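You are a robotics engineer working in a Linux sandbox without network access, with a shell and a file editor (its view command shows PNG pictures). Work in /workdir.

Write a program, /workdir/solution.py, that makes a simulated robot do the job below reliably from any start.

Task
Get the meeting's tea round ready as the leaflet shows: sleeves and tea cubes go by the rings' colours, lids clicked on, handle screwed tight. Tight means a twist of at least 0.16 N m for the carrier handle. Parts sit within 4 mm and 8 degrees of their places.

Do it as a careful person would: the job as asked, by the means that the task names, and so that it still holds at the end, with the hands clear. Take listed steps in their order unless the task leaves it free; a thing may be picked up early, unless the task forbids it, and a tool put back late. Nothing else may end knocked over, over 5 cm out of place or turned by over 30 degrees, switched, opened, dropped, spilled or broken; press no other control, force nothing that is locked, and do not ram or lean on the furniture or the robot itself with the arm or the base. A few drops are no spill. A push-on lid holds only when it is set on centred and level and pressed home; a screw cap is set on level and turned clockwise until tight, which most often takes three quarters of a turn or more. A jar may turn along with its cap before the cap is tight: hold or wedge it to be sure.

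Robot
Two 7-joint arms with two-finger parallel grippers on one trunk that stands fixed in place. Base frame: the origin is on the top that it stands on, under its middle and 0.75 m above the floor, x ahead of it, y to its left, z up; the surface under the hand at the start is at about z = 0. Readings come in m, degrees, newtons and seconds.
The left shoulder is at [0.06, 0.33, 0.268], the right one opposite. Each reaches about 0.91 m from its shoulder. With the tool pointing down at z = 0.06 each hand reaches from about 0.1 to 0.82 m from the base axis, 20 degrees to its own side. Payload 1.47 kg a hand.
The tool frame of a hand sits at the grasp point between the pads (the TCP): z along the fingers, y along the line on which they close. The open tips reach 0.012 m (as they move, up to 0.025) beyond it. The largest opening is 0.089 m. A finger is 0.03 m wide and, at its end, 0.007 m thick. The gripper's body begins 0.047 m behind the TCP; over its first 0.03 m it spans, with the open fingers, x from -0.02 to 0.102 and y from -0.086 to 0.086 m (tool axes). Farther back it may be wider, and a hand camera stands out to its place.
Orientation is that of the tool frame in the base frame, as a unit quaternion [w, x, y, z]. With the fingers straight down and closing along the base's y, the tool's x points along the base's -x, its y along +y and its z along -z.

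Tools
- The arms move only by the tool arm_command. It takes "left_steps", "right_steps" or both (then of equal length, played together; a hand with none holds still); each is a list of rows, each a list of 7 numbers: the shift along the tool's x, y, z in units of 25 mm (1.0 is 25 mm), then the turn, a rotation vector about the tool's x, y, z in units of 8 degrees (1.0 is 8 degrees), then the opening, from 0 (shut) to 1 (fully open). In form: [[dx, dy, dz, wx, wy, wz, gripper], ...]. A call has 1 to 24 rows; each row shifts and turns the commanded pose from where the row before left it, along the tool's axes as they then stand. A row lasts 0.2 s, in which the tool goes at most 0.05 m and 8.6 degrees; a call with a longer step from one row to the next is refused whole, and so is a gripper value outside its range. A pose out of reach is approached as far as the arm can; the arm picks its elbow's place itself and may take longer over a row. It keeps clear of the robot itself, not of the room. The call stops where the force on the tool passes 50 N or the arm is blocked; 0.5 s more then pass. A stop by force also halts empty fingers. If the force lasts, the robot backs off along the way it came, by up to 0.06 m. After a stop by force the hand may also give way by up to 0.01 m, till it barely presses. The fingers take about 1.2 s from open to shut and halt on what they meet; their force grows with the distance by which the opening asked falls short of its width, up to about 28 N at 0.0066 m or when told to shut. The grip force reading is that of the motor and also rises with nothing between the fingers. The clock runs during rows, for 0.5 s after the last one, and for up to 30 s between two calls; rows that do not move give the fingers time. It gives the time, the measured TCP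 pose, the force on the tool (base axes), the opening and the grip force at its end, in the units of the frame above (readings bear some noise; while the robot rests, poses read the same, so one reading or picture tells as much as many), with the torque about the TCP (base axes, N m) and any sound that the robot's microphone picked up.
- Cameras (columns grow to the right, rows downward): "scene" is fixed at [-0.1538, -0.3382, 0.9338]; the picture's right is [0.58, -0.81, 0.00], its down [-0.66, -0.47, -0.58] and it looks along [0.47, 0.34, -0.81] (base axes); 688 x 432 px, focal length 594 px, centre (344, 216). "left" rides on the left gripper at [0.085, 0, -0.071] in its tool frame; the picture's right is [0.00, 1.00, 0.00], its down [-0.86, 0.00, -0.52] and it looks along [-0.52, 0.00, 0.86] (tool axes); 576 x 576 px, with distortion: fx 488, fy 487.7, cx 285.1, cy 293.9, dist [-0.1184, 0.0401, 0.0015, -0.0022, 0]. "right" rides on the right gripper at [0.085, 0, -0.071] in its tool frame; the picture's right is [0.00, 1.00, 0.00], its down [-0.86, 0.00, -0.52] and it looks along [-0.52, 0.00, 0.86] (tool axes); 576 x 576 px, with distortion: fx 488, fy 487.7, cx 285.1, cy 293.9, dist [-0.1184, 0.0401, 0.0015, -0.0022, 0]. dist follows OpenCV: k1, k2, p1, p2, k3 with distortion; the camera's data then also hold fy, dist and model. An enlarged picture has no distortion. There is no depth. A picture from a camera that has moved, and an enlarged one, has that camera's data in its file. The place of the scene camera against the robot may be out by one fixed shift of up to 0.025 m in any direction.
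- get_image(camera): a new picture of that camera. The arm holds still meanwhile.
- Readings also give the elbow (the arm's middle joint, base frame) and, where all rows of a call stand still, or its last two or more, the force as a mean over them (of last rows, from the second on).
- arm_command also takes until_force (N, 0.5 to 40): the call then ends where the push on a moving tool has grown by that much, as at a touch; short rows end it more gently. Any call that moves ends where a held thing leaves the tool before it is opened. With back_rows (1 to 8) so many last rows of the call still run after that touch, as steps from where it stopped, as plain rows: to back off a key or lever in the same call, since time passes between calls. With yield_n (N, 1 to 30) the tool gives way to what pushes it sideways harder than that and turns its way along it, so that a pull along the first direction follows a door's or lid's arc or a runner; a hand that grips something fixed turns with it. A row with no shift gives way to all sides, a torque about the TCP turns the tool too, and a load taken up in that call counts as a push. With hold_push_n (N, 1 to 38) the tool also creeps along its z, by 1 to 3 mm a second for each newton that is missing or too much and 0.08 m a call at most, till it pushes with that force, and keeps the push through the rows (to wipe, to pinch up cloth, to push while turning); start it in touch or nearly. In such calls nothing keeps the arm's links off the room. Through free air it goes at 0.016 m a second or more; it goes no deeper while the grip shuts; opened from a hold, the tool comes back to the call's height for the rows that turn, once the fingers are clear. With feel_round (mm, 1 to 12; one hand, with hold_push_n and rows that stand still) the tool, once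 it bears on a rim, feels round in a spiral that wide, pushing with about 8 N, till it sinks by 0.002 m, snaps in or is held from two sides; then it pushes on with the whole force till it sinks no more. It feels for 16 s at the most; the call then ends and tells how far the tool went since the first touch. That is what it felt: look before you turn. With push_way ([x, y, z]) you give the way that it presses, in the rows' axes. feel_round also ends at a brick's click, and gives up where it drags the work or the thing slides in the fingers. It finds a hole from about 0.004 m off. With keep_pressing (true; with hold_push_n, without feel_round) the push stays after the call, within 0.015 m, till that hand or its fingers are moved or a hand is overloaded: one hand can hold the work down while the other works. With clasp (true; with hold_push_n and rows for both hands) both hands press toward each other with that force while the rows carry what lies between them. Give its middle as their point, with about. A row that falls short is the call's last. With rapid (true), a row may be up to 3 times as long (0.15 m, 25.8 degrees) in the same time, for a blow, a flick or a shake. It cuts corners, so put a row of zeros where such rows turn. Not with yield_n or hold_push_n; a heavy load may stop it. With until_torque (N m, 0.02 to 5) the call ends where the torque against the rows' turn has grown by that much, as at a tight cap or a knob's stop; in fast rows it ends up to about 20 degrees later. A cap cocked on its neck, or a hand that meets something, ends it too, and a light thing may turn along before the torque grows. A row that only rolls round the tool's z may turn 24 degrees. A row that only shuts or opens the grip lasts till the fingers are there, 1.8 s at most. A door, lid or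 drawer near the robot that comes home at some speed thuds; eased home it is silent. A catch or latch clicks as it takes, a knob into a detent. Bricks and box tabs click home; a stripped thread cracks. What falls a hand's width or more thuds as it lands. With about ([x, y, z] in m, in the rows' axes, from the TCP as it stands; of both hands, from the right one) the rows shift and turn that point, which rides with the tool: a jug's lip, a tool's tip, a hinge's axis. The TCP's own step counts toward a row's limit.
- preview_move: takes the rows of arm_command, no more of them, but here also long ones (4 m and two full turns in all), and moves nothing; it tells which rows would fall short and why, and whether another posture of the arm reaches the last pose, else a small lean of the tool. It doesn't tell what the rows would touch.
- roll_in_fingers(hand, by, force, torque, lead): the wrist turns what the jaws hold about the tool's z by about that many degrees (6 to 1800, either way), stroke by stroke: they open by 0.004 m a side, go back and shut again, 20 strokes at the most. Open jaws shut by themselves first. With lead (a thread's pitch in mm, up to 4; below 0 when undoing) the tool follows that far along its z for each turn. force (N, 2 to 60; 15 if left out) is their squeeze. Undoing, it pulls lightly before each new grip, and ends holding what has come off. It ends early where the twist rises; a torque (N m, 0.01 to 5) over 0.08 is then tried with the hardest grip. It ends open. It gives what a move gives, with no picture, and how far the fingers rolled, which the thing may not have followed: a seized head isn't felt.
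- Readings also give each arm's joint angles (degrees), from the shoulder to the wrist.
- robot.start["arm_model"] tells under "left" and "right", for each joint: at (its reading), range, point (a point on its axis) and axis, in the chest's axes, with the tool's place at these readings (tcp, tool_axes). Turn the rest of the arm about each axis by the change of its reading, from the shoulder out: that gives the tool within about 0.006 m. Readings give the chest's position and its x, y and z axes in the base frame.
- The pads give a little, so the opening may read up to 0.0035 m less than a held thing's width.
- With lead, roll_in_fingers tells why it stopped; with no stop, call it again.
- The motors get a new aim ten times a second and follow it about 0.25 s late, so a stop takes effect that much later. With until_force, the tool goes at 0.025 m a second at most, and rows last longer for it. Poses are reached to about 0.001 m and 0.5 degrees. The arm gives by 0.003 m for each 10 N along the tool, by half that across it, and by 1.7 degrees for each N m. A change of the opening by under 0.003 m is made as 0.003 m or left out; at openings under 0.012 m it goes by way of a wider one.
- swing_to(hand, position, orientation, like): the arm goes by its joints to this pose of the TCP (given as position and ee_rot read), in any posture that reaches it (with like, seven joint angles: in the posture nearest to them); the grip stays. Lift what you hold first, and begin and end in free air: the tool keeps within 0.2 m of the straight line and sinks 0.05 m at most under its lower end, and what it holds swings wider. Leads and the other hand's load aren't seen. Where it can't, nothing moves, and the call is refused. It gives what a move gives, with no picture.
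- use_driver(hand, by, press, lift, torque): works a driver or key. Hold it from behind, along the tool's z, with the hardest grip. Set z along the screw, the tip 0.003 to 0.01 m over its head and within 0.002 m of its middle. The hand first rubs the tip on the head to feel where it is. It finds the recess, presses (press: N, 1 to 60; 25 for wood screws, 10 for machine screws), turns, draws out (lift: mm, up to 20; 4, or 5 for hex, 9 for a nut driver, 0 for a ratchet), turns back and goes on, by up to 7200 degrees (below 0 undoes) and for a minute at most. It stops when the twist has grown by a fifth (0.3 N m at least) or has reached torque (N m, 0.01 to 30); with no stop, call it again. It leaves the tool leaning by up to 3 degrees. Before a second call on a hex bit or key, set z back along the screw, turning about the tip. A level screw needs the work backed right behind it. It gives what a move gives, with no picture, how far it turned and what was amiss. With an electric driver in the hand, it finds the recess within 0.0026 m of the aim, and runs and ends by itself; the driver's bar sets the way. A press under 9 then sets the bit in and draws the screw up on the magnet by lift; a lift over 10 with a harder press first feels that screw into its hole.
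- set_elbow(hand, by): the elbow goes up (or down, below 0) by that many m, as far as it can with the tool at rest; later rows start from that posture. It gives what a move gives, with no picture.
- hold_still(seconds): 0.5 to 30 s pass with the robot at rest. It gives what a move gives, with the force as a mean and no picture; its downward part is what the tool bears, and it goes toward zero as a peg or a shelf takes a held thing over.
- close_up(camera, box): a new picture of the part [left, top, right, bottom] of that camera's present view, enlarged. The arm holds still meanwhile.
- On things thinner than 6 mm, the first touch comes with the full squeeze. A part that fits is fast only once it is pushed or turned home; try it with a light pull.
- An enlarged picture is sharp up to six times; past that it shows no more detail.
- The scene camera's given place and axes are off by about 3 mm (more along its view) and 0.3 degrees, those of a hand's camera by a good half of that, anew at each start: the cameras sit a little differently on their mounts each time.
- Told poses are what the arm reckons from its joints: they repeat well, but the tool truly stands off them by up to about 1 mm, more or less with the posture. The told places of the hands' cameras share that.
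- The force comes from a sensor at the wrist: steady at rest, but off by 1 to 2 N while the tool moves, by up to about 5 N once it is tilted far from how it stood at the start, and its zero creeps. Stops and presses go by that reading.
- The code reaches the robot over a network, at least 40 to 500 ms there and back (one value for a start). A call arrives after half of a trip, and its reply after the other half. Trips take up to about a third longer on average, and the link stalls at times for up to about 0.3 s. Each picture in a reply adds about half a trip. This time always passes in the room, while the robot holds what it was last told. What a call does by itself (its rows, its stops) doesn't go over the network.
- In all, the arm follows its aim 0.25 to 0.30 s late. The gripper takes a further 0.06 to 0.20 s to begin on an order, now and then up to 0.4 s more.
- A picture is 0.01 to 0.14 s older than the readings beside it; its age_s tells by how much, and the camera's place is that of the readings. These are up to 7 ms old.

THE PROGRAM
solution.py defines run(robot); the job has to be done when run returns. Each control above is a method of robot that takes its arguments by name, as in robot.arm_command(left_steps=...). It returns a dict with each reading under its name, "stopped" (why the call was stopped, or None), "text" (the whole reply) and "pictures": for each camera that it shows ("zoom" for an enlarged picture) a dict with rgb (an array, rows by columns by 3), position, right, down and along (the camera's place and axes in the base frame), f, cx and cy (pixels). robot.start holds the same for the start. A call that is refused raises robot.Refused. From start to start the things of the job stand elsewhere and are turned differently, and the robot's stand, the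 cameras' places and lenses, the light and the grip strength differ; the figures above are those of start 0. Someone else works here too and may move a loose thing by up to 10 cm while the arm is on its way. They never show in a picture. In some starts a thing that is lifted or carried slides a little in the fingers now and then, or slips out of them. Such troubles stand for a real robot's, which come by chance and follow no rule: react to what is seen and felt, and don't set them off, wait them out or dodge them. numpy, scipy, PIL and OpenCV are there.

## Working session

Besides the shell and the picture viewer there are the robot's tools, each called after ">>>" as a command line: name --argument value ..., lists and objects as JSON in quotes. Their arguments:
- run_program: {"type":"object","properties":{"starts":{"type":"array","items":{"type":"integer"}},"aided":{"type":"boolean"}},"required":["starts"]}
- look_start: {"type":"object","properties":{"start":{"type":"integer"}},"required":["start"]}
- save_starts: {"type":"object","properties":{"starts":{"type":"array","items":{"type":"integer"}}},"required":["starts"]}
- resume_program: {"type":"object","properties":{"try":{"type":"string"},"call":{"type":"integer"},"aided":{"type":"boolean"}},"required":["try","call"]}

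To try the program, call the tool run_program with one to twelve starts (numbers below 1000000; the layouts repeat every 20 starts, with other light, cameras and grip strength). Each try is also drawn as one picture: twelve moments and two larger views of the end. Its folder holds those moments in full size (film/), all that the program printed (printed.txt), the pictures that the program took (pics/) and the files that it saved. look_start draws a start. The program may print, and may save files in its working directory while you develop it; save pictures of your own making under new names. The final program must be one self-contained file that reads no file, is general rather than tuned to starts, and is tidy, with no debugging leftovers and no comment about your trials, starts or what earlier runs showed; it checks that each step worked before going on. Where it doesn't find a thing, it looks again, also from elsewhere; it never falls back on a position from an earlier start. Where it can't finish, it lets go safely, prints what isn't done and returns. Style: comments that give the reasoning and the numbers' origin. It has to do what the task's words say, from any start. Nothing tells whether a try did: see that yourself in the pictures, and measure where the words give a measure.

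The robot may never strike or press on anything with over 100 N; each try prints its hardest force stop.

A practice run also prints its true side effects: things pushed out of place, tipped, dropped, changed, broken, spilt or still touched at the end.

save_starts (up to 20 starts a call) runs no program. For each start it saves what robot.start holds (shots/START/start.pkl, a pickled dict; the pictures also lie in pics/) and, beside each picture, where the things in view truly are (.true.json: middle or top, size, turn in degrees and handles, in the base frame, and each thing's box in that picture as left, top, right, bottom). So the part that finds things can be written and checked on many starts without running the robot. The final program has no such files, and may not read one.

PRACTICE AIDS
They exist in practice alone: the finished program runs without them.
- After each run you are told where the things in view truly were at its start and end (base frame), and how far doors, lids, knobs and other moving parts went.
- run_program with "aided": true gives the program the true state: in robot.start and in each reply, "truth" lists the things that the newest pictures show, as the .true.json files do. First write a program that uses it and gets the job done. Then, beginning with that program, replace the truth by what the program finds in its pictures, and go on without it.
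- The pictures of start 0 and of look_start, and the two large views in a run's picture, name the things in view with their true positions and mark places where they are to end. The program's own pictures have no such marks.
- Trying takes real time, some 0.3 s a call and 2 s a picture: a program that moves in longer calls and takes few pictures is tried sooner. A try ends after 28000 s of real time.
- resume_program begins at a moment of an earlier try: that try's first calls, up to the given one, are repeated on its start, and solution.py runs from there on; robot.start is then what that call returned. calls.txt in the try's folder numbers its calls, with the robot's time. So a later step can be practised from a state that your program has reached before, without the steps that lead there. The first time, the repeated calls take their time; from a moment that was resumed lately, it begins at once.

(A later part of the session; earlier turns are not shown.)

```bash
cd /workdir && cat src/a_geometry.py src/b_shapes.py src/c_view.py
```

```text
"""Get the tea round ready as the leaflet shows.

The leaflet's steps: the sleeves go into the wells of their colour, a cup into each sleeve, a tea
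cube of the ring's colour into each cup, a lid onto each cup, the room card into the slot, and the
handle onto the stud.

Everything is found with the hand cameras, by fitting the known outline of a part to the edges in
a picture. Lengths are in metres and angles in degrees; a pose is a 4 x 4 matrix in the base frame.
The sizes of the parts and of the gripper were measured in enlarged pictures.
"""
import itertools

import cv2
import numpy as np
from scipy.optimize import least_squares
from scipy.spatial.transform import Rotation

MM = 0.001
X, Y, Z = np.eye(3)


# ------------------------------------------------------------------------------------ geometry

def unit(v):
    v = np.asarray(v, float)
    return v / np.maximum(np.linalg.norm(v, axis=-1, keepdims=True), 1e-12)


def length(v):
    return float(np.linalg.norm(v))


def wrap(angle, period=360.0):
    return (angle + period / 2) % period - period / 2


def heading(v):
    return float(np.degrees(np.arctan2(v[1], v[0])))


def angle_between(a, b):
    return float(np.degrees(np.arccos(np.clip(unit(a) @ unit(b), -1, 1))))


def from_rotvec(radians):
    return cv2.Rodrigues(np.asarray(radians, float))[0]


def rotvec(R):
    return Rotation.from_matrix(R).as_rotvec()


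def turn(axis, degrees):
    return from_rotvec(unit(axis) * np.radians(degrees))


def turn_onto(a, b):
    """The shortest turn that takes direction a to direction b."""
    axis = np.cross(a, b)
    if length(axis) < 1e-9:
        axis = np.cross(a, X if abs(a[0]) < 0.9 else Y)
    return turn(axis, angle_between(a, b))


def pose(p=(0, 0, 0), R=np.eye(3)):
    T = np.eye(4)
    T[:3, :3], T[:3, 3] = R, p
    return T


def inverse(T):
    return pose(-T[:3, :3].T @ T[:3, 3], T[:3, :3].T)


def apply(T, points):
    return np.asarray(points, float) @ T[:3, :3].T + T[:3, 3]


def shifted(T, by):
    return pose(T[:3, 3] + by, T[:3, :3])


def turned(T, R, about):
    """The pose T after the turn R (base axes) about the point `about`."""
    return pose(about + R @ (T[:3, 3] - about), R @ T[:3, :3])


def tilt(T):
    return angle_between(T[:3, 2], Z)


# -------------------------------------------------------------------------------------- shapes
# A shape tells, in its own frame, which edges an eye sees on it (points with their tangents) and
# which points it hides from that eye. `skin` is a cloud of points on it, for clearance checks.

def circle(radius, height, count):
    a = (np.arange(count) + 0.5) * 2 * np.pi / count
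    out = np.stack([np.cos(a), np.sin(a), 0 * a], 1)
    return radius * out + height * Z, np.cross(Z, out)


class Round:
    """A turned shape about z. The outline is a list of (radius, height) in mm.

    creases: the corners of the outline that show as edges. walls: the pieces of the outline whose
    flanks show as edges. bead: (radius, height, thickness / 2) of a rolled rim.
    """

    def __init__(self, outline, creases, walls, bead=None):
        self.outline = np.array(outline, float) * MM
        self.creases, self.walls = creases, walls
        self.bead = None if bead is None else np.array(bead) * MM
        self.radius, self.height = self.outline.max(0)
        self.middle, self.size = Z * self.height / 2, np.hypot(2 * self.radius, self.height)
        rings = [a + (b - a) * s for a, b in zip(self.outline, self.outline[1:])
                 for s in np.arange(0, 1, 1 / np.ceil(length(b - a) / (8 * MM)))]
        self.skin = np.vstack([circle(r, h, 1 + int(r / (1.2 * MM)))[0] for r, h in rings])

    def edges(self, eye):
        parts = [circle(*self.outline[i], 64) for i in self.creases]
        for i in self.walls:
            (r0, h0), (r1, h1) = self.outline[i:i + 2]
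            # A cone's flank lies where its surface normal is square to the line of sight.
            cosine = (r0 + (r1 - r0) / (h1 - h0) * (eye[2] - h0)) / max(length(eye[:2]), 1e-9)
            if abs(cosine) < 1:
                for side in (-1, 1):
                    out = turn(Z, heading(eye) + side * np.degrees(np.arccos(cosine))) @ X
                    a, b = r0 * out + h0 * Z, r1 * out + h1 * Z
                    s = np.linspace(0.1, 0.9, 3 + int(abs(h1 - h0) / (2.5 * MM)))[:, None]
                    parts.append((a + s * (b - a), np.tile(unit(b - a), (len(s), 1))))
        points, tangents = (np.vstack(p) for p in zip(*parts))
        seen = ~self.hides(points, eye)
        parts = [(points[seen], tangents[seen])]
        if self.bead is not None:
            core, along = circle(*self.bead[:2], 64)
            across = unit(np.cross(along, eye - core)) * self.bead[2]
            seen = ~self.hides(core + 4 * MM * unit(eye - core), eye)
            parts += [((core + side * across)[seen], along[seen]) for side in (-1, 1)]
        return tuple(np.vstack(p) for p in zip(*parts))

    def hides(self, points, eye):
        way = unit(eye - points)
        start = points + 1.5 * MM * way
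        hidden = np.zeros(len(points), bool)
        with np.errstate(all="ignore"):
            for (r0, h0), (r1, h1) in zip(self.outline, self.outline[1:]):
                if h0 == h1:
                    t = (h0 - start[:, 2]) / way[:, 2]
                    r = np.hypot(*(start[:, :2] + t[:, None] * way[:, :2]).T)
                    hidden |= (t > 0) & (r > min(r0, r1)) & (r < max(r0, r1))
                    continue
                slope = (r1 - r0) / (h1 - h0)
                r = r0 + slope * (start[:, 2] - h0)
                a = (way[:, :2] ** 2).sum(1) - (slope * way[:, 2]) ** 2
                b = (start[:, :2] * way[:, :2]).sum(1) - r * slope * way[:, 2]
                root = np.sqrt(b * b - a * ((start[:, :2] ** 2).sum(1) - r * r))
                for t in ((-b - root) / a, (-b + root) / a):
                    h = start[:, 2] + t * way[:, 2]
                    hidden |= (t > 0) & (h > min(h0, h1)) & (h < max(h0, h1))
        return hidden


class Squeezed:
    """A soft shape as it looks between the pads: narrower by `ratio` along the direction `across`."""

    def __init__(self, shape, across, ratio):
        self.shape, self.middle = shape, shape.middle
        self.scale = np.eye(3) - (1 - ratio) * np.outer(across, across)

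    def edges(self, eye):
        points, tangents = self.shape.edges(np.linalg.solve(self.scale, eye))
        return points @ self.scale, unit(tangents @ self.scale)


class Block:
    """A box between the corners low and high (mm). Its edges are its outline as the eye sees it,
    each running so that the box lies on the same side of it; those under `hidden` (mm) are left out."""

    def __init__(self, low, high, hidden=-np.inf):
        self.low, self.high, self.hidden = np.array(low) * MM, np.array(high) * MM, hidden * MM
        self.middle, self.size = (self.low + self.high) / 2, length(self.high - self.low)
        steps = [np.linspace(a, b, 2 + int((b - a) / (8 * MM))) for a, b in zip(self.low, self.high)]
        grid = np.array(list(itertools.product(*steps)))
        self.skin = grid[(np.isclose(grid, self.low) | np.isclose(grid, self.high)).any(1)]

    def edges(self, eye):
        half = (self.high - self.low) / 2
        points, tangents = [], []
        for k in range(3):
            i, j = (k + 1) % 3, (k + 2) % 3
            for si, sj in itertools.product((-1, 1), repeat=2):
                if (si * (eye - self.middle)[i] > half[i]) == (sj * (eye - self.middle)[j] > half[j]):
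                    continue
                out = si * half[i] * np.eye(3)[i] + sj * half[j] * np.eye(3)[j]
                along = np.eye(3)[k]
                along = along * np.sign(np.cross(along, self.middle + out - eye) @ out)
                s = np.linspace(-0.8, 0.8, 12 if half[k] > 5 * MM else 4)[:, None]
                points.append(self.middle + out + s * half[k] * along)
                tangents.append(np.tile(along, (len(s), 1)))
        points, tangents = np.vstack(points), np.vstack(tangents)
        return points[points[:, 2] > self.hidden], tangents[points[:, 2] > self.hidden]

    def hides(self, points, eye):
        return crosses(np.array([[self.low, self.high]]), points, eye)


class Carrier:
    """The carrier. Its origin is the foot of the stud, and the card's slot lies toward -x."""

    WELLS = [np.array([x, y, 0]) * 48 * MM for x in (-1, 1) for y in (-1, 1)]
    RING = 30.2 * MM, 36.55 * MM
    BODY = Block((-108, -96, -28), (96, 96, 0))
    SOCKET = Block((-106, -32, 0), (-94, 32, 12))
    SLOT = np.array([-100, 0, 12]) * MM
    STUD = Block((-4, -4, 0), (4, 4, 16.5))
    middle, size = np.zeros(3), BODY.size
    skin = np.vstack([BODY.skin[BODY.skin[:, 2] > -20 * MM], SOCKET.skin, STUD.skin])

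    def edges(self, eye):
        rings = [circle(r, 0, 48) for r in self.RING]
        points = np.vstack([well + p for well in self.WELLS for p, _ in rings])
        tangents = np.vstack([t for _ in self.WELLS for _, t in rings])
        seen = ~self.SOCKET.hides(points, eye) & ~self.STUD.hides(points, eye)
        return points[seen], tangents[seen]

    def hides(self, points, eye):
        return self.BODY.hides(points + 1.5 * MM * unit(eye - points), eye)


SLEEVE = Round([(26.6, 0), (30, 28), (27.9, 28), (24.5, 0), (26.6, 0)], creases=[0, 1, 2, 3], walls=[0])
CUP = Round([(0, 0), (22.1, 0), (29.1, 57), (31, 58), (29.7, 60), (28.3, 58), (21.5, 3), (0, 3)],
            creases=[1], walls=[1], bead=(29.7, 58.6, 1.3))
LID = Round([(0, 0), (32.5, 0), (32.5, 5.6), (31.2, 7), (26.9, 7), (24.5, 17), (21.9, 17), (21.2, 14.3), (0, 14.3)],
            creases=[1, 2, 5, 6, 7], walls=[4])
HANDLE = Round([(0, 0), (14, 0), (14, 16), (9, 16), (9, 92), (16, 100), (16, 122), (12, 127), (0, 127)],
               creases=[1, 2, 4, 7], walls=[1, 3, 4, 5, 6])
CUBE = Block((-12, -12, -12), (12, 12, 12))
CARD = Block((-2, -28, 0), (2, 28, 46))
STANDING_CARD = Block((-2, -28, 0), (2, 28, 46), hidden=13)     # its foot is in the holder or the slot
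HOLDER = Block((-6.5, -32, 0), (6.5, 32, 10))
CARRIER = Carrier()

MAT_TOP, CARRIER_TOP = 8 * MM, 36 * MM


def tip_reach(opening):
    """How far the finger tips stand beyond the TCP: they swing on links 55 mm long, from 25 mm
    when nearly shut to 12 mm when open."""
    return float(np.sqrt(0.055 ** 2 - (opening / 2 - 0.009) ** 2) - 0.030)


def gripper_boxes(opening):
    """The gripper as boxes in the tool frame: an array of their low and high corners.

    The first ten are the fingers: pad, backing strip, knuckle and the two links that flare out,
    for either side. Then come the body, the wrist and the camera.
    """
    w, tip = opening / 2 / MM, tip_reach(opening) / MM
    finger = [(15.5, w, w + 7, tip - 38, tip), (8, w + 7, w + 13, tip - 39, tip - 7),
              (14, w + 2, w + 19, tip - 52, tip - 38), (8, w + 15, w + 30, tip - 66, tip - 46),
              (8, w + 25, min(w + 50, 86), -85, tip - 56)]
    boxes = [[(-x, min(s * y0, s * y1), z0), (x, max(s * y0, s * y1), z1)]
             for x, y0, y1, z0, z1 in finger for s in (-1, 1)]
    boxes += [[(-33, -51, -68), (33, 51, -47)], [(-52, -55, -260), (52, 55, -68)], [(25, -20, -120), (106, 20, -52)]]
    return np.array(boxes) * MM


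def corners(boxes):
    return np.array([corner for low, high in boxes for corner in itertools.product(*zip(low, high))])


def gap(boxes, points):
    """The least distance from the boxes to the points, up to 30 mm; below zero if one is inside."""
    points = points[((points > boxes.min((0, 1)) - 30 * MM) & (points < boxes.max((0, 1)) + 30 * MM)).all(1)]
    over = np.maximum(boxes[:, :1] - points, points - boxes[:, 1:])
    return (np.linalg.norm(np.maximum(over, 0), axis=2) + np.minimum(over.max(2), 0)).min(initial=30 * MM)


def crosses(boxes, points, eye):
    """Which lines of sight from the eye to the points pass through one of the boxes."""
    with np.errstate(all="ignore"):
        t = (boxes[:, :, None] - points) / (eye - points)
    enter, leave = t.min(1).max(2), t.max(1).min(2)
    return ((enter < leave) & (leave > 0) & (enter < 1)).any(0)


# ------------------------------------------------------------------------- pictures and fitting

def camera_pose(picture):
    axes = np.array([picture["right"], picture["down"], picture["along"]], float).T
    return pose(picture["position"], Rotation.from_matrix(axes).as_matrix())


class View:
    """One picture of a hand camera, with where it was taken from."""

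    def __init__(self, picture, tool, opening, mount=np.eye(4), gains=np.ones(3)):
        self.told, self.tool = camera_pose(picture), tool
        self.focal = np.array([picture["f"], picture.get("fy", picture["f"])], float)
        # The told centre counts from the picture's corner, array indices from a pixel's middle.
        self.centre = np.array([picture["cx"], picture["cy"]]) - 0.5
        self.lens = np.array(picture.get("dist", np.zeros(5)), float)
        self.raw = np.asarray(picture["rgb"], np.uint8)
        self.fingers = gripper_boxes(opening)[:10] + np.array([[-1.0], [1.0]]) * MM
        self.adjust(mount, gains)

    def adjust(self, mount, gains):
        """Apply the camera's calibration: how it sits on its mount, and its colour cast."""
        self.T = self.told @ mount
        self.eye = self.T[:3, 3]
        self.rgb = cv2.GaussianBlur(self.raw * np.float32(gains), (0, 0), 0.8)
        # The square root evens out the contrast of edges in bright and in dark places.
        self.tone = np.sqrt(self.rgb / max(float(np.median(self.rgb)), 20.0))
        self.layers = {}

    def project(self, points):
        local = apply(inverse(self.T), points)
        x, y = np.clip(local[..., :2] / np.maximum(local[..., 2:], 1e-3), -1.5, 1.5).T
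        k1, k2, p1, p2, k3 = self.lens
        r2 = x * x + y * y
        bend = 1 + r2 * (k1 + r2 * (k2 + r2 * k3))
        return np.stack([x * bend + 2 * p1 * x * y + p2 * (r2 + 2 * x * x),
                         y * bend + p1 * (r2 + 2 * y * y) + 2 * p2 * x * y], -1) * self.focal + self.centre

    def rays(self, pixels):
        flat = ((np.reshape(pixels, (-1, 1, 2)) - self.centre) / self.focal).astype(float)
        flat = cv2.undistortPoints(flat, np.eye(3), self.lens)[:, 0]
        return unit(np.c_[flat, np.ones(len(flat))]) @ self.T[:3, :3].T

    def at_height(self, pixels, height):
        rays = self.rays(pixels)
        return self.eye + rays * ((height - self.eye[2]) / np.minimum(rays[:, 2], -1e-3))[:, None]

    def pixel_size(self, point):
        return length(point - self.eye) / self.focal[0]

    def sees(self, points, others=()):
        """Which points lie in the picture, with no finger and none of the others in front."""
        pixels = self.project(points)
        seen = ((pixels > 3) & (pixels < np.array(self.rgb.shape[1::-1]) - 4)).all(1)
        back = inverse(self.tool)
        seen &= ~crosses(self.fingers, apply(back, points), apply(back, self.eye))
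        ways = unit(points - self.eye)
        for shape, T in others:
            toward = apply(T, shape.middle) - self.eye
            near = seen & (toward @ toward - (ways @ toward) ** 2 < (0.55 * shape.size) ** 2)
            if near.any():
                back = inverse(T)
                seen[near] = ~shape.hides(apply(back, points[near]), apply(back, self.eye))
        return seen

    def sample(self, image, pixels):
        pixels = np.asarray(pixels, np.float32)
        grid = pixels.reshape(len(pixels), -1, 2)
        values = cv2.remap(image, grid, None, cv2.INTER_LINEAR, borderMode=cv2.BORDER_REPLICATE)
        return values.reshape(*pixels.shape[:-1], -1)

    def tint(self, colour):
        """How strongly each pixel leans toward the colour, whatever its brightness."""
        if colour not in self.layers:
            lean = self.rgb @ np.float32(TINTS[colour])
            self.layers[colour] = lean / (self.rgb.sum(2) + 12)
        return self.layers[colour]


TINTS = {"red": (1, -1, 0), "green": (-1, 1, 0), "blue": (-1, 0, 1), "yellow": (0, 1, -1), "orange": (1, 0, -1)}

# A step of this much a pixel in View.tone counts as a clear edge; the grain stays under half of it.
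CLEAR_EDGE = 0.012


def match_edges(view, shape, T, reach, others=(), colour=None):
    """Pair the shape's edges with those in the picture, up to `reach` pixels to either side.

    Gives the points (shape's frame), their edges' normals in the picture, the pixels where the
    edges were found, and how clear each is (0 to 1). With a colour, only a step from that colour
    inside to less of it outside counts, which keeps printed labels from being taken for edges.
    """
    local, tangents = shape.edges(apply(inverse(T), view.eye))
    points = apply(T, local)
    seen = view.sees(points, others)
    local, points, tangents = local[seen], points[seen], tangents[seen] @ T[:3, :3].T
    if len(local) == 0:
        return local, np.zeros((0, 2)), np.zeros((0, 2)), np.zeros(0)
    pixels = view.project(points)
    along = unit(view.project(points + 0.1 * MM * tangents) - pixels)
    normals = np.stack([along[:, 1], -along[:, 0]], 1)
    steps = np.arange(-np.ceil(reach) - 2, np.ceil(reach) + 2.01, 0.5)
    line = pixels[:, None] + steps[:, None] * normals[:, None]
    image = view.tone if colour is None else view.tint(colour)
    profile = sum(view.sample(image, line + k * along[:, None]) for k in (-2, -1, 0, 1, 2)) / 5
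    slope = profile[:, 2:] - profile[:, :-2]
    slope = np.sqrt((slope ** 2).mean(2)) if colour is None else np.maximum(-slope[..., 0], 0)
    before, here, after, steps = slope[:, :-2], slope[:, 1:-1], slope[:, 2:], steps[2:-2]
    peaks = (here >= before) & (here > after)
    merit = peaks * np.sqrt(np.minimum(here, 4 * CLEAR_EDGE)) * np.exp(-(steps / reach) ** 2)
    pick = np.arange(len(local)), merit.argmax(1)
    bend = np.minimum(before[pick] - 2 * here[pick] + after[pick], -1e-9)
    offset = steps[pick[1]] + np.clip(0.25 * (before[pick] - after[pick]) / bend, -0.5, 0.5)
    clear = peaks[pick] * np.clip(2 * here[pick] / CLEAR_EDGE - 0.6, 0, 1)
    return local, normals, pixels + offset[:, None] * normals, clear


def misses(view, T, match):
    local, normals, found, _ = match
    return ((view.project(apply(T, local)) - found) * normals).sum(1)


def support(views, shape, T, others=(), colour=None):
    """The share of the shape's visible edges that the pictures bear out, and how many there are."""
    borne = count = 0
    for view in views:
        slack = max(1.2, 0.5 * MM / view.pixel_size(T[:3, 3]))
        match = match_edges(view, shape, T, 2 * slack, others, colour)
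        if len(match[0]):
            borne += (match[3] * (np.abs(misses(view, T, match)) < slack)).sum()
            count += len(match[0])
    return borne / max(count, 1), count


def fit(views, shape, T, give, reach=4 * MM, others=(), colour=None, axes=np.eye(3)):
    """Move the shape from the pose T until its edges lie on those in the pictures.

    `give` tells how far it is expected to shift along (mm) and turn about the axes, which settles
    what the pictures leave open.
    """
    both = np.kron(np.eye(2), axes)
    stiffness = both @ np.diag(np.r_[np.array(give[:3]) * MM, np.radians(give[3:])] ** -2) @ both.T
    moved = np.zeros(6)
    for share in (1, 1, 0.7, 0.5, 0.35, 0.25, 0, 0):
        rows, errors, weights, scales = [], [], [], []
        middle = apply(T, shape.middle)
        for view in views:
            pixels = max(share * reach / view.pixel_size(middle), 2.0)
            match = match_edges(view, shape, T, pixels, others, colour)
            if len(match[0]) == 0:
                continue
            points = apply(T, match[0])
            here = view.project(points)
            pull = np.stack([((view.project(points + 0.01 * MM * axis) - here) * match[1]).sum(1)
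                             for axis in (X, Y, Z)], 1) / (0.01 * MM)
            rows.append(np.c_[pull, np.cross(points - middle, pull)])
            errors.append(((here - match[2]) * match[1]).sum(1))
            weights.append(match[3])
            scales.append(np.full(len(points), 0.35 * pixels))
        if not rows:
            break
        J, e, w, scale = np.vstack(rows), np.hstack(errors), np.hstack(weights), np.hstack(scales)
        step = np.zeros(6)
        for _ in range(4):
            # Neighbouring points err alike, so each counts as if it were off by two pixels.
            robust = w / (1 + ((e + J @ step) / scale) ** 2) / 4
            step = -np.linalg.solve(J.T @ (robust[:, None] * J) + stiffness, J.T @ (robust * e) + stiffness @ moved)
        moved += step
        T = shifted(turned(T, from_rotvec(step[3:]), middle), step[:3])
    return T


def calibrate(views, carrier):
    """From pictures of the carrier taken all round: how the camera sits on its mount, and where
    the carrier stands as this arm reckons. Both are solved together, as the rings stay put."""
    matches = [match_edges(view, CARRIER, fit([view], CARRIER, carrier, (20, 20, 20, 5, 5, 5)), 2.0) for view in views]

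    def solution(x):
        return (pose(x[:3] * MM, from_rotvec(np.radians(x[3:6]))),
                pose(carrier[:3, 3] + x[6:9] * MM, from_rotvec(np.radians(x[9:])) @ carrier[:3, :3]))

    def residuals(x):
        mount, T = solution(x)
        for view in views:
            view.T = view.told @ mount
        # What each may be off by (mm and degrees): the mount as the robot's data tell, the carrier
        # freely on the mat but hardly in height or tilt.
        leeway = np.array([2, 2, 2, 0.3, 0.3, 0.3, 20, 20, 0.3, 0.2, 0.2, 10])
        return np.hstack([m[3] * misses(view, T, m) / 2 for view, m in zip(views, matches)] + [x / leeway])

    return solution(least_squares(residuals, np.zeros(12), loss="soft_l1", f_scale=1.0).x)
```

```bash
cd /workdir && cat src/d_find.py src/e_hand.py
```

```text
# ------------------------------------------------------------------------------- finding things

# Hue (from, to) and saturation (from, to), once the carrier's face has been made grey. The table
# has the yellow things' hue but only 0.35 of saturation.
COLOURS = {"red": (-20, 11, 0.42, 1), "green": (90, 165, 0.2, 1), "blue": (200, 240, 0.36, 1),
           "yellow": (35, 60, 0.56, 1), "orange": (13, 28, 0.64, 1), "wood": (14, 33, 0.36, 0.68)}
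RING_COLOURS = ("green", "blue", "red", "yellow")
SHAPES = {"sleeve": SLEEVE, "cup": CUP, "cube": CUBE, "lid": LID, "card": CARD, "handle": HANDLE}


class Thing:
    def __init__(self, kind, colour):
        self.kind, self.colour, self.shape = kind, colour, SHAPES[kind]
        self.T = None           # where it was last seen
        self.lost = True        # it is not known to be there
        self.place = None       # the pose in the carrier's frame that it has been put into
        # Printed things are fitted by their colour's outline.
        self.tint = colour if kind in ("cube", "card") else None
        self.outline = STANDING_CARD if kind == "card" else self.shape

    @property
    def name(self):
        return f"{self.colour} {self.kind}" if self.colour in RING_COLOURS else self.kind

    @property
    def middle(self):
        return apply(self.T, self.shape.middle)


def is_colour(rgb, colour):
    hsv = cv2.cvtColor(np.float32(rgb).reshape(1, -1, 3), cv2.COLOR_RGB2HSV)[0]
    low, high, pale, full = COLOURS[colour]
    match = ((hsv[:, 0] - low) % 360 <= high - low) & (hsv[:, 1] >= pale) & (hsv[:, 1] <= full) & (hsv[:, 2] > 14)
    return match.reshape(np.shape(rgb)[:-1])


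def colours_at(view, points, others=()):
    seen = view.sees(points, others)
    return view.sample(view.rgb, view.project(points))[seen]


def edge_planes(view):
    """For every edge pixel: its ray, and the normal of the plane through the eye and that edge."""
    if "edges" not in view.layers:
        dx, dy = (cv2.Sobel(view.tone, cv2.CV_32F, *d, scale=1 / 8) for d in ((1, 0), (0, 1)))
        scale = 100 / CLEAR_EDGE
        rows, columns = np.nonzero(cv2.Canny(np.int16(dx * scale), np.int16(dy * scale), 70, 130, L2gradient=True))
        xx, xy, yy = (cv2.GaussianBlur((a * b).sum(2), (0, 0), 1.5)[rows, columns]
                      for a, b in ((dx, dx), (dx, dy), (dy, dy)))
        across = 0.5 * np.arctan2(2 * xy, xx - yy)
        pixels = np.stack([columns, rows], 1).astype(float)
        rays = view.rays(pixels)
        planes = unit(np.cross(rays, view.rays(pixels + np.stack([-np.sin(across), np.cos(across)], 1))))
        view.layers["edges"] = pixels, rays, planes
    return view.layers["edges"]


def leaning(*angles):
    """Directions that lean from upright by these angles, about 10 degrees apart."""
    return [turn(Z, a) @ turn(Y, lean) @ Z for lean in angles
            for a in np.linspace(0, 360, max(1, int(36 * np.sin(np.radians(lean)))), endpoint=False)]


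def find_circles(view, radius, height, normals, colour=None, count=12):
    """Centres and normals of circles of this radius whose centre lies at this height.

    Each edge pixel votes for the two centres from which such a circle would touch it.
    """
    pixels, rays, planes = edge_planes(view)
    keep = rays[:, 2] < -0.3
    if colour is not None:
        near = cv2.dilate(np.uint8(is_colour(view.rgb, colour)), np.ones((5, 5), np.uint8))
        keep &= near[pixels[:, 1].astype(int), pixels[:, 0].astype(int)] > 0
    rays, planes = rays[keep], planes[keep]
    cell, size = 2 * MM, 500
    corner = view.eye[:2] - cell * size / 2
    layers = []
    for normal in normals:
        out = np.cross(unit(np.cross(normal, planes)), normal) * radius
        votes = np.zeros(size * size)
        for side in (-1, 1):
            reach = (height + side * out[:, 2] - view.eye[2]) / rays[:, 2]
            i, j = np.floor((view.eye[:2] + reach[:, None] * rays[:, :2] - side * out[:, :2] - corner) / cell).T
            inside = (i >= 0) & (i < size) & (j >= 0) & (j < size)
            votes += np.bincount((i * size + j)[inside].astype(int), reach[inside], size * size)
        layers.append(cv2.GaussianBlur(np.float32(votes).reshape(size, size), (0, 0), 0.8))
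    best = np.max(layers, 0) / (view.focal[0] * 2 * np.pi * radius)
    peaks = np.argwhere((best == cv2.dilate(best, np.ones((11, 11), np.uint8))) & (best > 0.025))
    peaks = sorted(peaks, key=lambda p: -best[tuple(p)])[:count]
    return [(np.r_[corner + (p + 0.5) * cell, height], normals[int(np.argmax([v[tuple(p)] for v in layers]))])
            for p in peaks]


def find_blobs(view, colour, height, smallest, largest):
    """Middles of the patches of a colour whose area (mm2) fits, taken to lie at this height."""
    mask = cv2.morphologyEx(np.uint8(is_colour(view.rgb, colour)), cv2.MORPH_OPEN, np.ones((2, 2), np.uint8))
    # Closing by 8 mm joins the halves of a face that its label parts.
    bridge = int(8 * MM * view.focal[0] / max(view.eye[2] - height, 0.08)) | 1
    mask = cv2.morphologyEx(mask, cv2.MORPH_CLOSE, cv2.getStructuringElement(cv2.MORPH_ELLIPSE, (bridge, bridge)))
    found = []
    for contour in cv2.findContours(mask, cv2.RETR_EXTERNAL, cv2.CHAIN_APPROX_SIMPLE)[0]:
        moments = cv2.moments(cv2.convexHull(contour))
        if moments["m00"] > 20:
            middle = view.at_height([moments["m10"] / moments["m00"], moments["m01"] / moments["m00"]], height)[0]
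            if smallest < moments["m00"] * (view.pixel_size(middle) / MM) ** 2 < largest:
                found.append(middle)
    return found


def find_carrier(view):
    """The carrier's pose from its four rings; its slot is the darkest of the four sides."""
    rings = [c for c, _ in find_circles(view, CARRIER.RING[1], CARRIER_TOP, [Z])]
    pitch = length(CARRIER.WELLS[0] - CARRIER.WELLS[1])
    best, found = 0.6, None
    for a, b in itertools.permutations(rings, 2):
        if abs(length(a - b) - pitch) < 5 * MM:
            R = turn(Z, heading(b - a))
            T = fit([view], CARRIER, pose((a + b) / 2 + R @ Y * pitch / 2, R), (20, 20, 10, 2, 2, 10), 5 * MM)
            share, count = support([view], CARRIER, T)
            if share > best and count > 300:
                best, found = share, T
    if found is None:
        return None

    def brightness(T):
        seen = colours_at(view, apply(T, CARRIER.SLOT + np.linspace(-0.02, 0.02, 9)[:, None] * Y))
        return seen.mean() if len(seen) else np.inf

    return min((pose([*found[:2, 3], CARRIER_TOP], turn(Z, heading(found[:3, 0]) + a)) for a in (0, 90, 180, 270)),
               key=brightness)


def white_balance(views, carrier):
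    """Gains that make the carrier's face grey."""
    face = apply(carrier, circle(22 * MM, 0, 16)[0])
    grey = np.median(np.vstack([view.sample(view.raw, view.project(face)) for view in views]), 0)
    return grey.mean() / grey


def ring_colour(views, carrier, well):
    ring = apply(carrier, well + circle(np.mean(CARRIER.RING), 0, 24)[0])
    seen = np.vstack([colours_at(view, ring) for view in views])
    return max(RING_COLOURS, key=lambda colour: is_colour(seen, colour).sum())


def guesses(view, kind, colour):
    """Places in the picture where such a thing may lie, each as a list of poses to try."""
    def hung(rim, circles):
        return [[pose(centre - rim * up, turn_onto(Z, up)) for up in (normal, Z)] for centre, normal in circles]

    if kind == "sleeve":
        return hung(28 * MM, find_circles(view, 29 * MM, 35 * MM, leaning(0, 10), colour, 4))
    if kind == "cup":
        return hung(58.6 * MM, find_circles(view, 29.7 * MM, 64 * MM, leaning(0, 10, 20)))
    if kind == "lid":
        return hung(5 * MM, find_circles(view, 32.5 * MM, 12 * MM, leaning(0, 10), count=16))
    if kind == "cube":
        return [cube_poses(middle) for middle in find_blobs(view, colour, 18 * MM, 250, 1700)]
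    if kind == "card":
        return [[pose(middle - 28 * MM * Z, turn(Z, a)) for a in range(0, 180, 15)]
                for middle in find_blobs(view, colour, 36 * MM, 100, 3500)]
    knob = 111 * MM
    lying = [[pose(middle - knob * (turn(Z, a) @ X), turn(Z, a) @ turn(Y, 90)) for a in range(0, 360, 4)]
             for middle in find_blobs(view, "wood", 20 * MM, 400, 2000)]
    return lying + [[pose(middle - knob * Z)] for middle in find_blobs(view, "wood", MAT_TOP + knob, 400, 2000)]


def cube_poses(middle):
    """A cube lies flat, or askew on the mat's edge."""
    return [pose(middle, turn_onto(Z, up) @ turn(Z, a)) for up in [Z] + leaning(22)[::2] for a in (0, 30, 60)]


def looks_right(view, thing, T, others):
    """Whether the colours at the pose T are those of the thing. None where it isn't in sight."""
    def ring(radius, height):
        return colours_at(view, apply(T, circle(radius * MM, height * MM, 32)[0]), others)

    if thing.kind == "sleeve":
        rim = ring(29, 28)
        return is_colour(rim, thing.colour).mean() > 0.5 if len(rim) > 6 else None
    if thing.kind in ("cup", "lid"):
        rim, beside = (ring(29.7, 59.5), ring(36, 59.5)) if thing.kind == "cup" else (ring(28, 7), ring(38, 7))
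        if min(len(rim), len(beside)) < 6:
            return None
        grey = np.median(np.ptp(rim, axis=1) / (rim.max(1) + 8)) < 0.3
        # In blue light the white rim outshines both the mat and the beige table.
        brighter = np.median(rim[:, 2]) / np.median(beside[:, 2])
        return grey and (brighter > 1.1 if thing.kind == "cup" else brighter < 1.35)
    if thing.kind == "handle":
        knob = colours_at(view, apply(T, np.linspace(104, 118, 8)[:, None] * MM * Z), others)
        return is_colour(knob, "wood").mean() > 0.4 if len(knob) > 3 else None
    return True


def lowest(shape, T):
    return apply(T, shape.skin)[:, 2].min()


def judge(views, thing, T, others):
    """How well the pictures bear out the thing at the pose T, from 0 to 1."""
    share, count = support(views, thing.outline, T, others, thing.tint)
    verdicts = [v for v in (looks_right(view, thing, T, others) for view in views) if v is not None]
    if count < (20 if thing.tint else 70) or not verdicts or np.mean(verdicts) < 0.5:
        return 0.0
    return share


def upright(thing, T):
    """The same pose told so that z points up, where the thing is alike either way."""
    if thing.kind != "cube":
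        return T
    up = max((side * axis for axis in (X, Y, Z) for side in (-1, 1)), key=lambda axis: T[2, :3] @ axis)
    return T @ pose(R=turn_onto(Z, up))


def best_pose(views, thing, starts, others, reach=4 * MM):
    """The best of the fits from these starts, with its score. Most things stand level, so a fit
    that is nearly level is made so, and a level one wins a near tie."""
    def rough(T):
        clear = np.hstack([match_edges(view, thing.outline, T, reach / view.pixel_size(T[:3, 3]), colour=thing.tint)[3]
                           for view in views])
        return clear.sum() / max(len(clear), 40)

    scored = []
    for T in sorted(starts, key=rough)[-6:] if len(starts) > 30 else starts:
        T = upright(thing, fit(views, thing.outline, T, (20, 20, 4, 15, 15, 30), reach, others, thing.tint))
        level = tilt(T) < 4
        if level:
            T = turned(T, turn_onto(T[:3, 2], Z), apply(T, thing.shape.middle))
            T = fit(views, thing.outline, T, (20, 20, 4, 0.1, 0.1, 30), reach / 2, others, thing.tint)
        scored.append((judge(views, thing, T, others), 0.04 * level, T))
    score, _, T = max(scored, key=lambda s: s[0] + s[1])
    return score, T


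def search(views, thing, others, allowed):
    """The poses of all such things that the pictures show where `allowed` says, the surest first."""
    found, tried = [], []
    for view in views:
        for starts in guesses(view, thing.kind, thing.colour):
            middle = np.mean([apply(T, thing.shape.middle) for T in starts], 0)
            if not allowed(middle) or any(length(middle - sure) < 20 * MM for sure in tried):
                continue
            score, T = best_pose([view], thing, starts, others)
            showing = [v for v in views if v.sees(apply(T, thing.shape.middle)[None], others)[0]]
            if score > 0.35 and showing:
                score, T = best_pose(showing, thing, [T], others, 3 * MM)
                if score > 0.5 and -6 * MM < lowest(thing.shape, T) < MAT_TOP + 6 * MM:
                    found.append((score, T))
                    tried += [apply(T, thing.shape.middle)] * int(score > 0.8)
    kept = []
    for score, T in sorted(found, key=lambda f: -f[0]):
        if all(length(apply(T, thing.shape.middle) - apply(other, thing.shape.middle)) > 35 * MM for _, other in kept):
            kept.append((score, T))
    return kept


def turned_to_mark(view, T):
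    """A lid's pose with x toward its sip mark: an 8 mm patch on the top ring that stands out."""
    ring = apply(T, circle(23.2 * MM, 17 * MM, 120)[0])
    grey = view.sample(view.tone, view.project(ring)).mean(1)
    near, round_about = (np.median([np.roll(grey, k) for k in range(-n, n + 1)], 0) for n in (2, 12))
    stands_out = sum(np.roll(np.abs(near - round_about), k) for k in range(-3, 4))
    return T @ pose(R=turn(Z, 3 * (np.argmax(stands_out * view.sees(ring)) + 0.5)))


# --------------------------------------------------------------------------------------- a hand

FULL_OPENING = 0.0888
DOWN = np.diag([1.0, -1.0, -1.0])       # the tool with its fingers down and its camera toward +x
CAMERA = np.array([85, 0, -71]) * MM    # in the tool frame; it looks 31 degrees toward the fingers


def pointing(yaw, pitch=0.0):
    """The tool's axes with the camera on the side `yaw` and the fingers pitched toward that side."""
    return turn(Z, yaw) @ DOWN @ turn(Y, pitch)


class Hand:
    """One arm with its gripper and camera. `T`, `opening` and the rest are the latest readings."""

    def __init__(self, robot, side):
        self.robot, self.side, self.sign = robot, side, 1 if side == "left" else -1
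        model = robot.start["arm_model"][side]
        chest = pose(robot.start["chest position"], np.array(robot.start["chest axes"]).T)
        self.rest_angles, self.ranges = np.array(model["at"]), np.array(model["range"])
        self.points, self.axes = apply(chest, model["point"]), unit(np.array(model["axis"]) @ chest[:3, :3].T)
        self.rest = chest @ pose(model["tcp"], Rotation.from_matrix(np.array(model["tool_axes"]).T).as_matrix())
        self.base = self.points[0] * (1, 1, 0)
        self.mount, self.gains = np.eye(4), np.ones(3)
        self.note(robot.start)
        self.asked, self.stop = self.opening, ""

    def note(self, reply):
        w, *xyz = reply[f"{self.side}_ee_rot"]
        self.T = pose(reply[f"{self.side}_position"], Rotation.from_quat([*xyz, w]).as_matrix())
        self.opening = reply[f"{self.side}_width"]
        self.force = np.array(reply[f"{self.side}_force"])
        self.joints = np.array(reply[f"{self.side}_joint angles"])
        return reply

    # Kinematics

    def forward(self, joints):
        """The tool's pose, and a point on each joint's axis with that axis."""
        moved, points, axes = np.eye(4), [], []
        for point, axis, angle in zip(self.points, self.axes, np.radians(joints - self.rest_angles)):
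            points.append(apply(moved, point))
            axes.append(moved[:3, :3] @ axis)
            R = from_rotvec(axis * angle)
            moved = moved @ pose(point - R @ point, R)
        return moved @ self.rest, np.array(points), np.array(axes)

    def roll(self, T):
        """Which side the camera is on, counted from straight away from the arm's base. The last
        joint ends just short of +-180 degrees of it."""
        upright = turn_onto(T[:3, 2], -Z) @ T[:3, 0]
        return wrap(heading(upright) - heading(T[:3, 3] - self.base))

    def posture(self, T, spare=4.0):
        """Joint angles, elbow up, that put the tool at T with degrees to spare; None if none do."""
        joints = np.array([-self.sign * heading(T[:3, 3] - self.base), 0, 0, 120, 0, 60, self.sign * self.roll(T)])
        low, high = self.ranges[:, 0] + spare, self.ranges[:, 1] - spare
        for _ in range(30):
            now, points, axes = self.forward(joints)
            # A quarter of a metre, about the hand's length, weighs turns against shifts.
            error = np.r_[T[:3, 3] - now[:3, 3], 0.25 * cv2.Rodrigues(T[:3, :3] @ now[:3, :3].T)[0][:, 0]]
            if length(error) < 1 * MM:
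                return joints
            J = np.vstack([np.cross(axes, now[:3, 3] - points).T, 0.25 * axes.T])
            for _ in range(2):
                step = np.degrees(J.T @ np.linalg.solve(J @ J.T + 1e-4 * np.eye(6), error))
                J[:, ((joints <= low) & (step < 0)) | ((joints >= high) & (step > 0))] = 0
            joints = np.clip(joints + step * min(1, 25 / max(np.abs(step).max(), 1e-9)), low, high)
        return None

    def way(self, start, goal, pace=0.04):
        """Poses from start to goal, each a row apart: straight, but bent round the arm's own base,
        and rolling the way that keeps the last joint in its range."""
        ends = start, goal
        leans = [rotvec(turn_onto(-Z, T[:3, 2])) for T in ends]
        rolls = [self.roll(T) for T in ends]
        nearest = min(0.24, *(length((T[:3, 3] - self.base)[:2]) for T in ends))

        def at(share):
            p = start[:3, 3] + share * (goal[:3, 3] - start[:3, 3]) - self.base
            p[:2] *= max(1, nearest / length(p[:2]))
            yaw = heading(p) + rolls[0] + share * (rolls[1] - rolls[0])
            return pose(self.base + p, from_rotvec(leans[0] + share * (leans[1] - leans[0])) @ pointing(yaw))

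        count = 1
        while True:
            poses = [at(k / count) for k in range(count + 1)]
            steps = [inverse(a) @ b for a, b in zip(poses, poses[1:])]
            longest = max(max(length(s[:3, 3]) / pace, np.degrees(length(rotvec(s[:3, :3]))) / 8.2) for s in steps)
            if longest <= 1:
                return poses[1:]
            count = max(count + 1, int(count * longest))

    # Moves

    def rows(self, poses):
        steps = [inverse(a) @ b for a, b in zip([self.T] + poses, poses)]
        return [[*map(float, step[:3, 3] / (25 * MM)), *map(float, np.degrees(rotvec(step[:3, :3])) / 8),
                 float(np.clip(self.asked / FULL_OPENING, 0, 1))] for step in steps]

    def command(self, poses, **options):
        reply = self.note(self.robot.arm_command(**{f"{self.side}_steps": self.rows(poses)}, **options))
        self.stop = reply["stopped"] or ""
        return reply

    def can_follow(self, goals):
        """Whether the arm can go through these goals from where it is, by its own reckoning."""
        poses = []
        for start, goal in zip([self.T] + goals, goals):
            poses += self.way(start, goal)[::-1][::4][:5][::-1]
        return "every row is in reach" in self.robot.preview_move(**{f"{self.side}_steps": self.rows(poses[:24])})["text"]

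    def move(self, goal, pace=0.04, **options):
        """Go to the goal; False if a touch or a block stopped the hand on the way.

        The robot also stops when it feels a thing leave the fingers. It feels that all the time
        in the light grip that soft things need, so the move goes on and pictures tell the truth.
        """
        for _ in range(12):
            poses = self.way(self.T, goal, pace)
            self.command(poses[:24], **options)
            if self.stop and "left the tool" not in self.stop:
                return False
            if len(poses) <= 24 and not self.stop:
                return True
        return False

    def settle(self, goal):
        """Go to the goal, then trim off the millimetre by which a move may miss."""
        for _ in range(4):
            self.command(self.way(self.T, goal) + 2 * [goal])
            miss = inverse(self.T) @ goal
            if length(miss[:3, 3]) < 0.35 * MM and np.degrees(length(rotvec(miss[:3, :3]))) < 0.3:
                return

    def press(self, force, **options):
        """Push along the fingers for a good second; gives what the microphone heard."""
        return self.command(6 * [self.T], hold_push_n=force, **options).get("heard") or ""

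    def set_opening(self, opening):
        self.asked = opening
        for _ in range(4):
            if not self.command(2 * [self.T])["stopped"]:
                return

    def swing(self, T):
        """Go to T by the joints, into the usual posture. Only high up in free air."""
        x, y, z, w = map(float, Rotation.from_matrix(T[:3, :3]).as_quat())
        joints = self.posture(T)
        like = {} if joints is None else {"like": joints.tolist()}
        self.note(self.robot.swing_to(hand=self.side, position=T[:3, 3].tolist(), orientation=[w, x, y, z], **like))

    def look(self):
        """A picture, taken once the arm has come to rest."""
        self.note(self.robot.hold_still(seconds=0.5))
        picture = self.robot.get_image(camera=self.side)["pictures"][self.side]
        return View(picture, self.T, self.opening, self.mount, self.gains)
```

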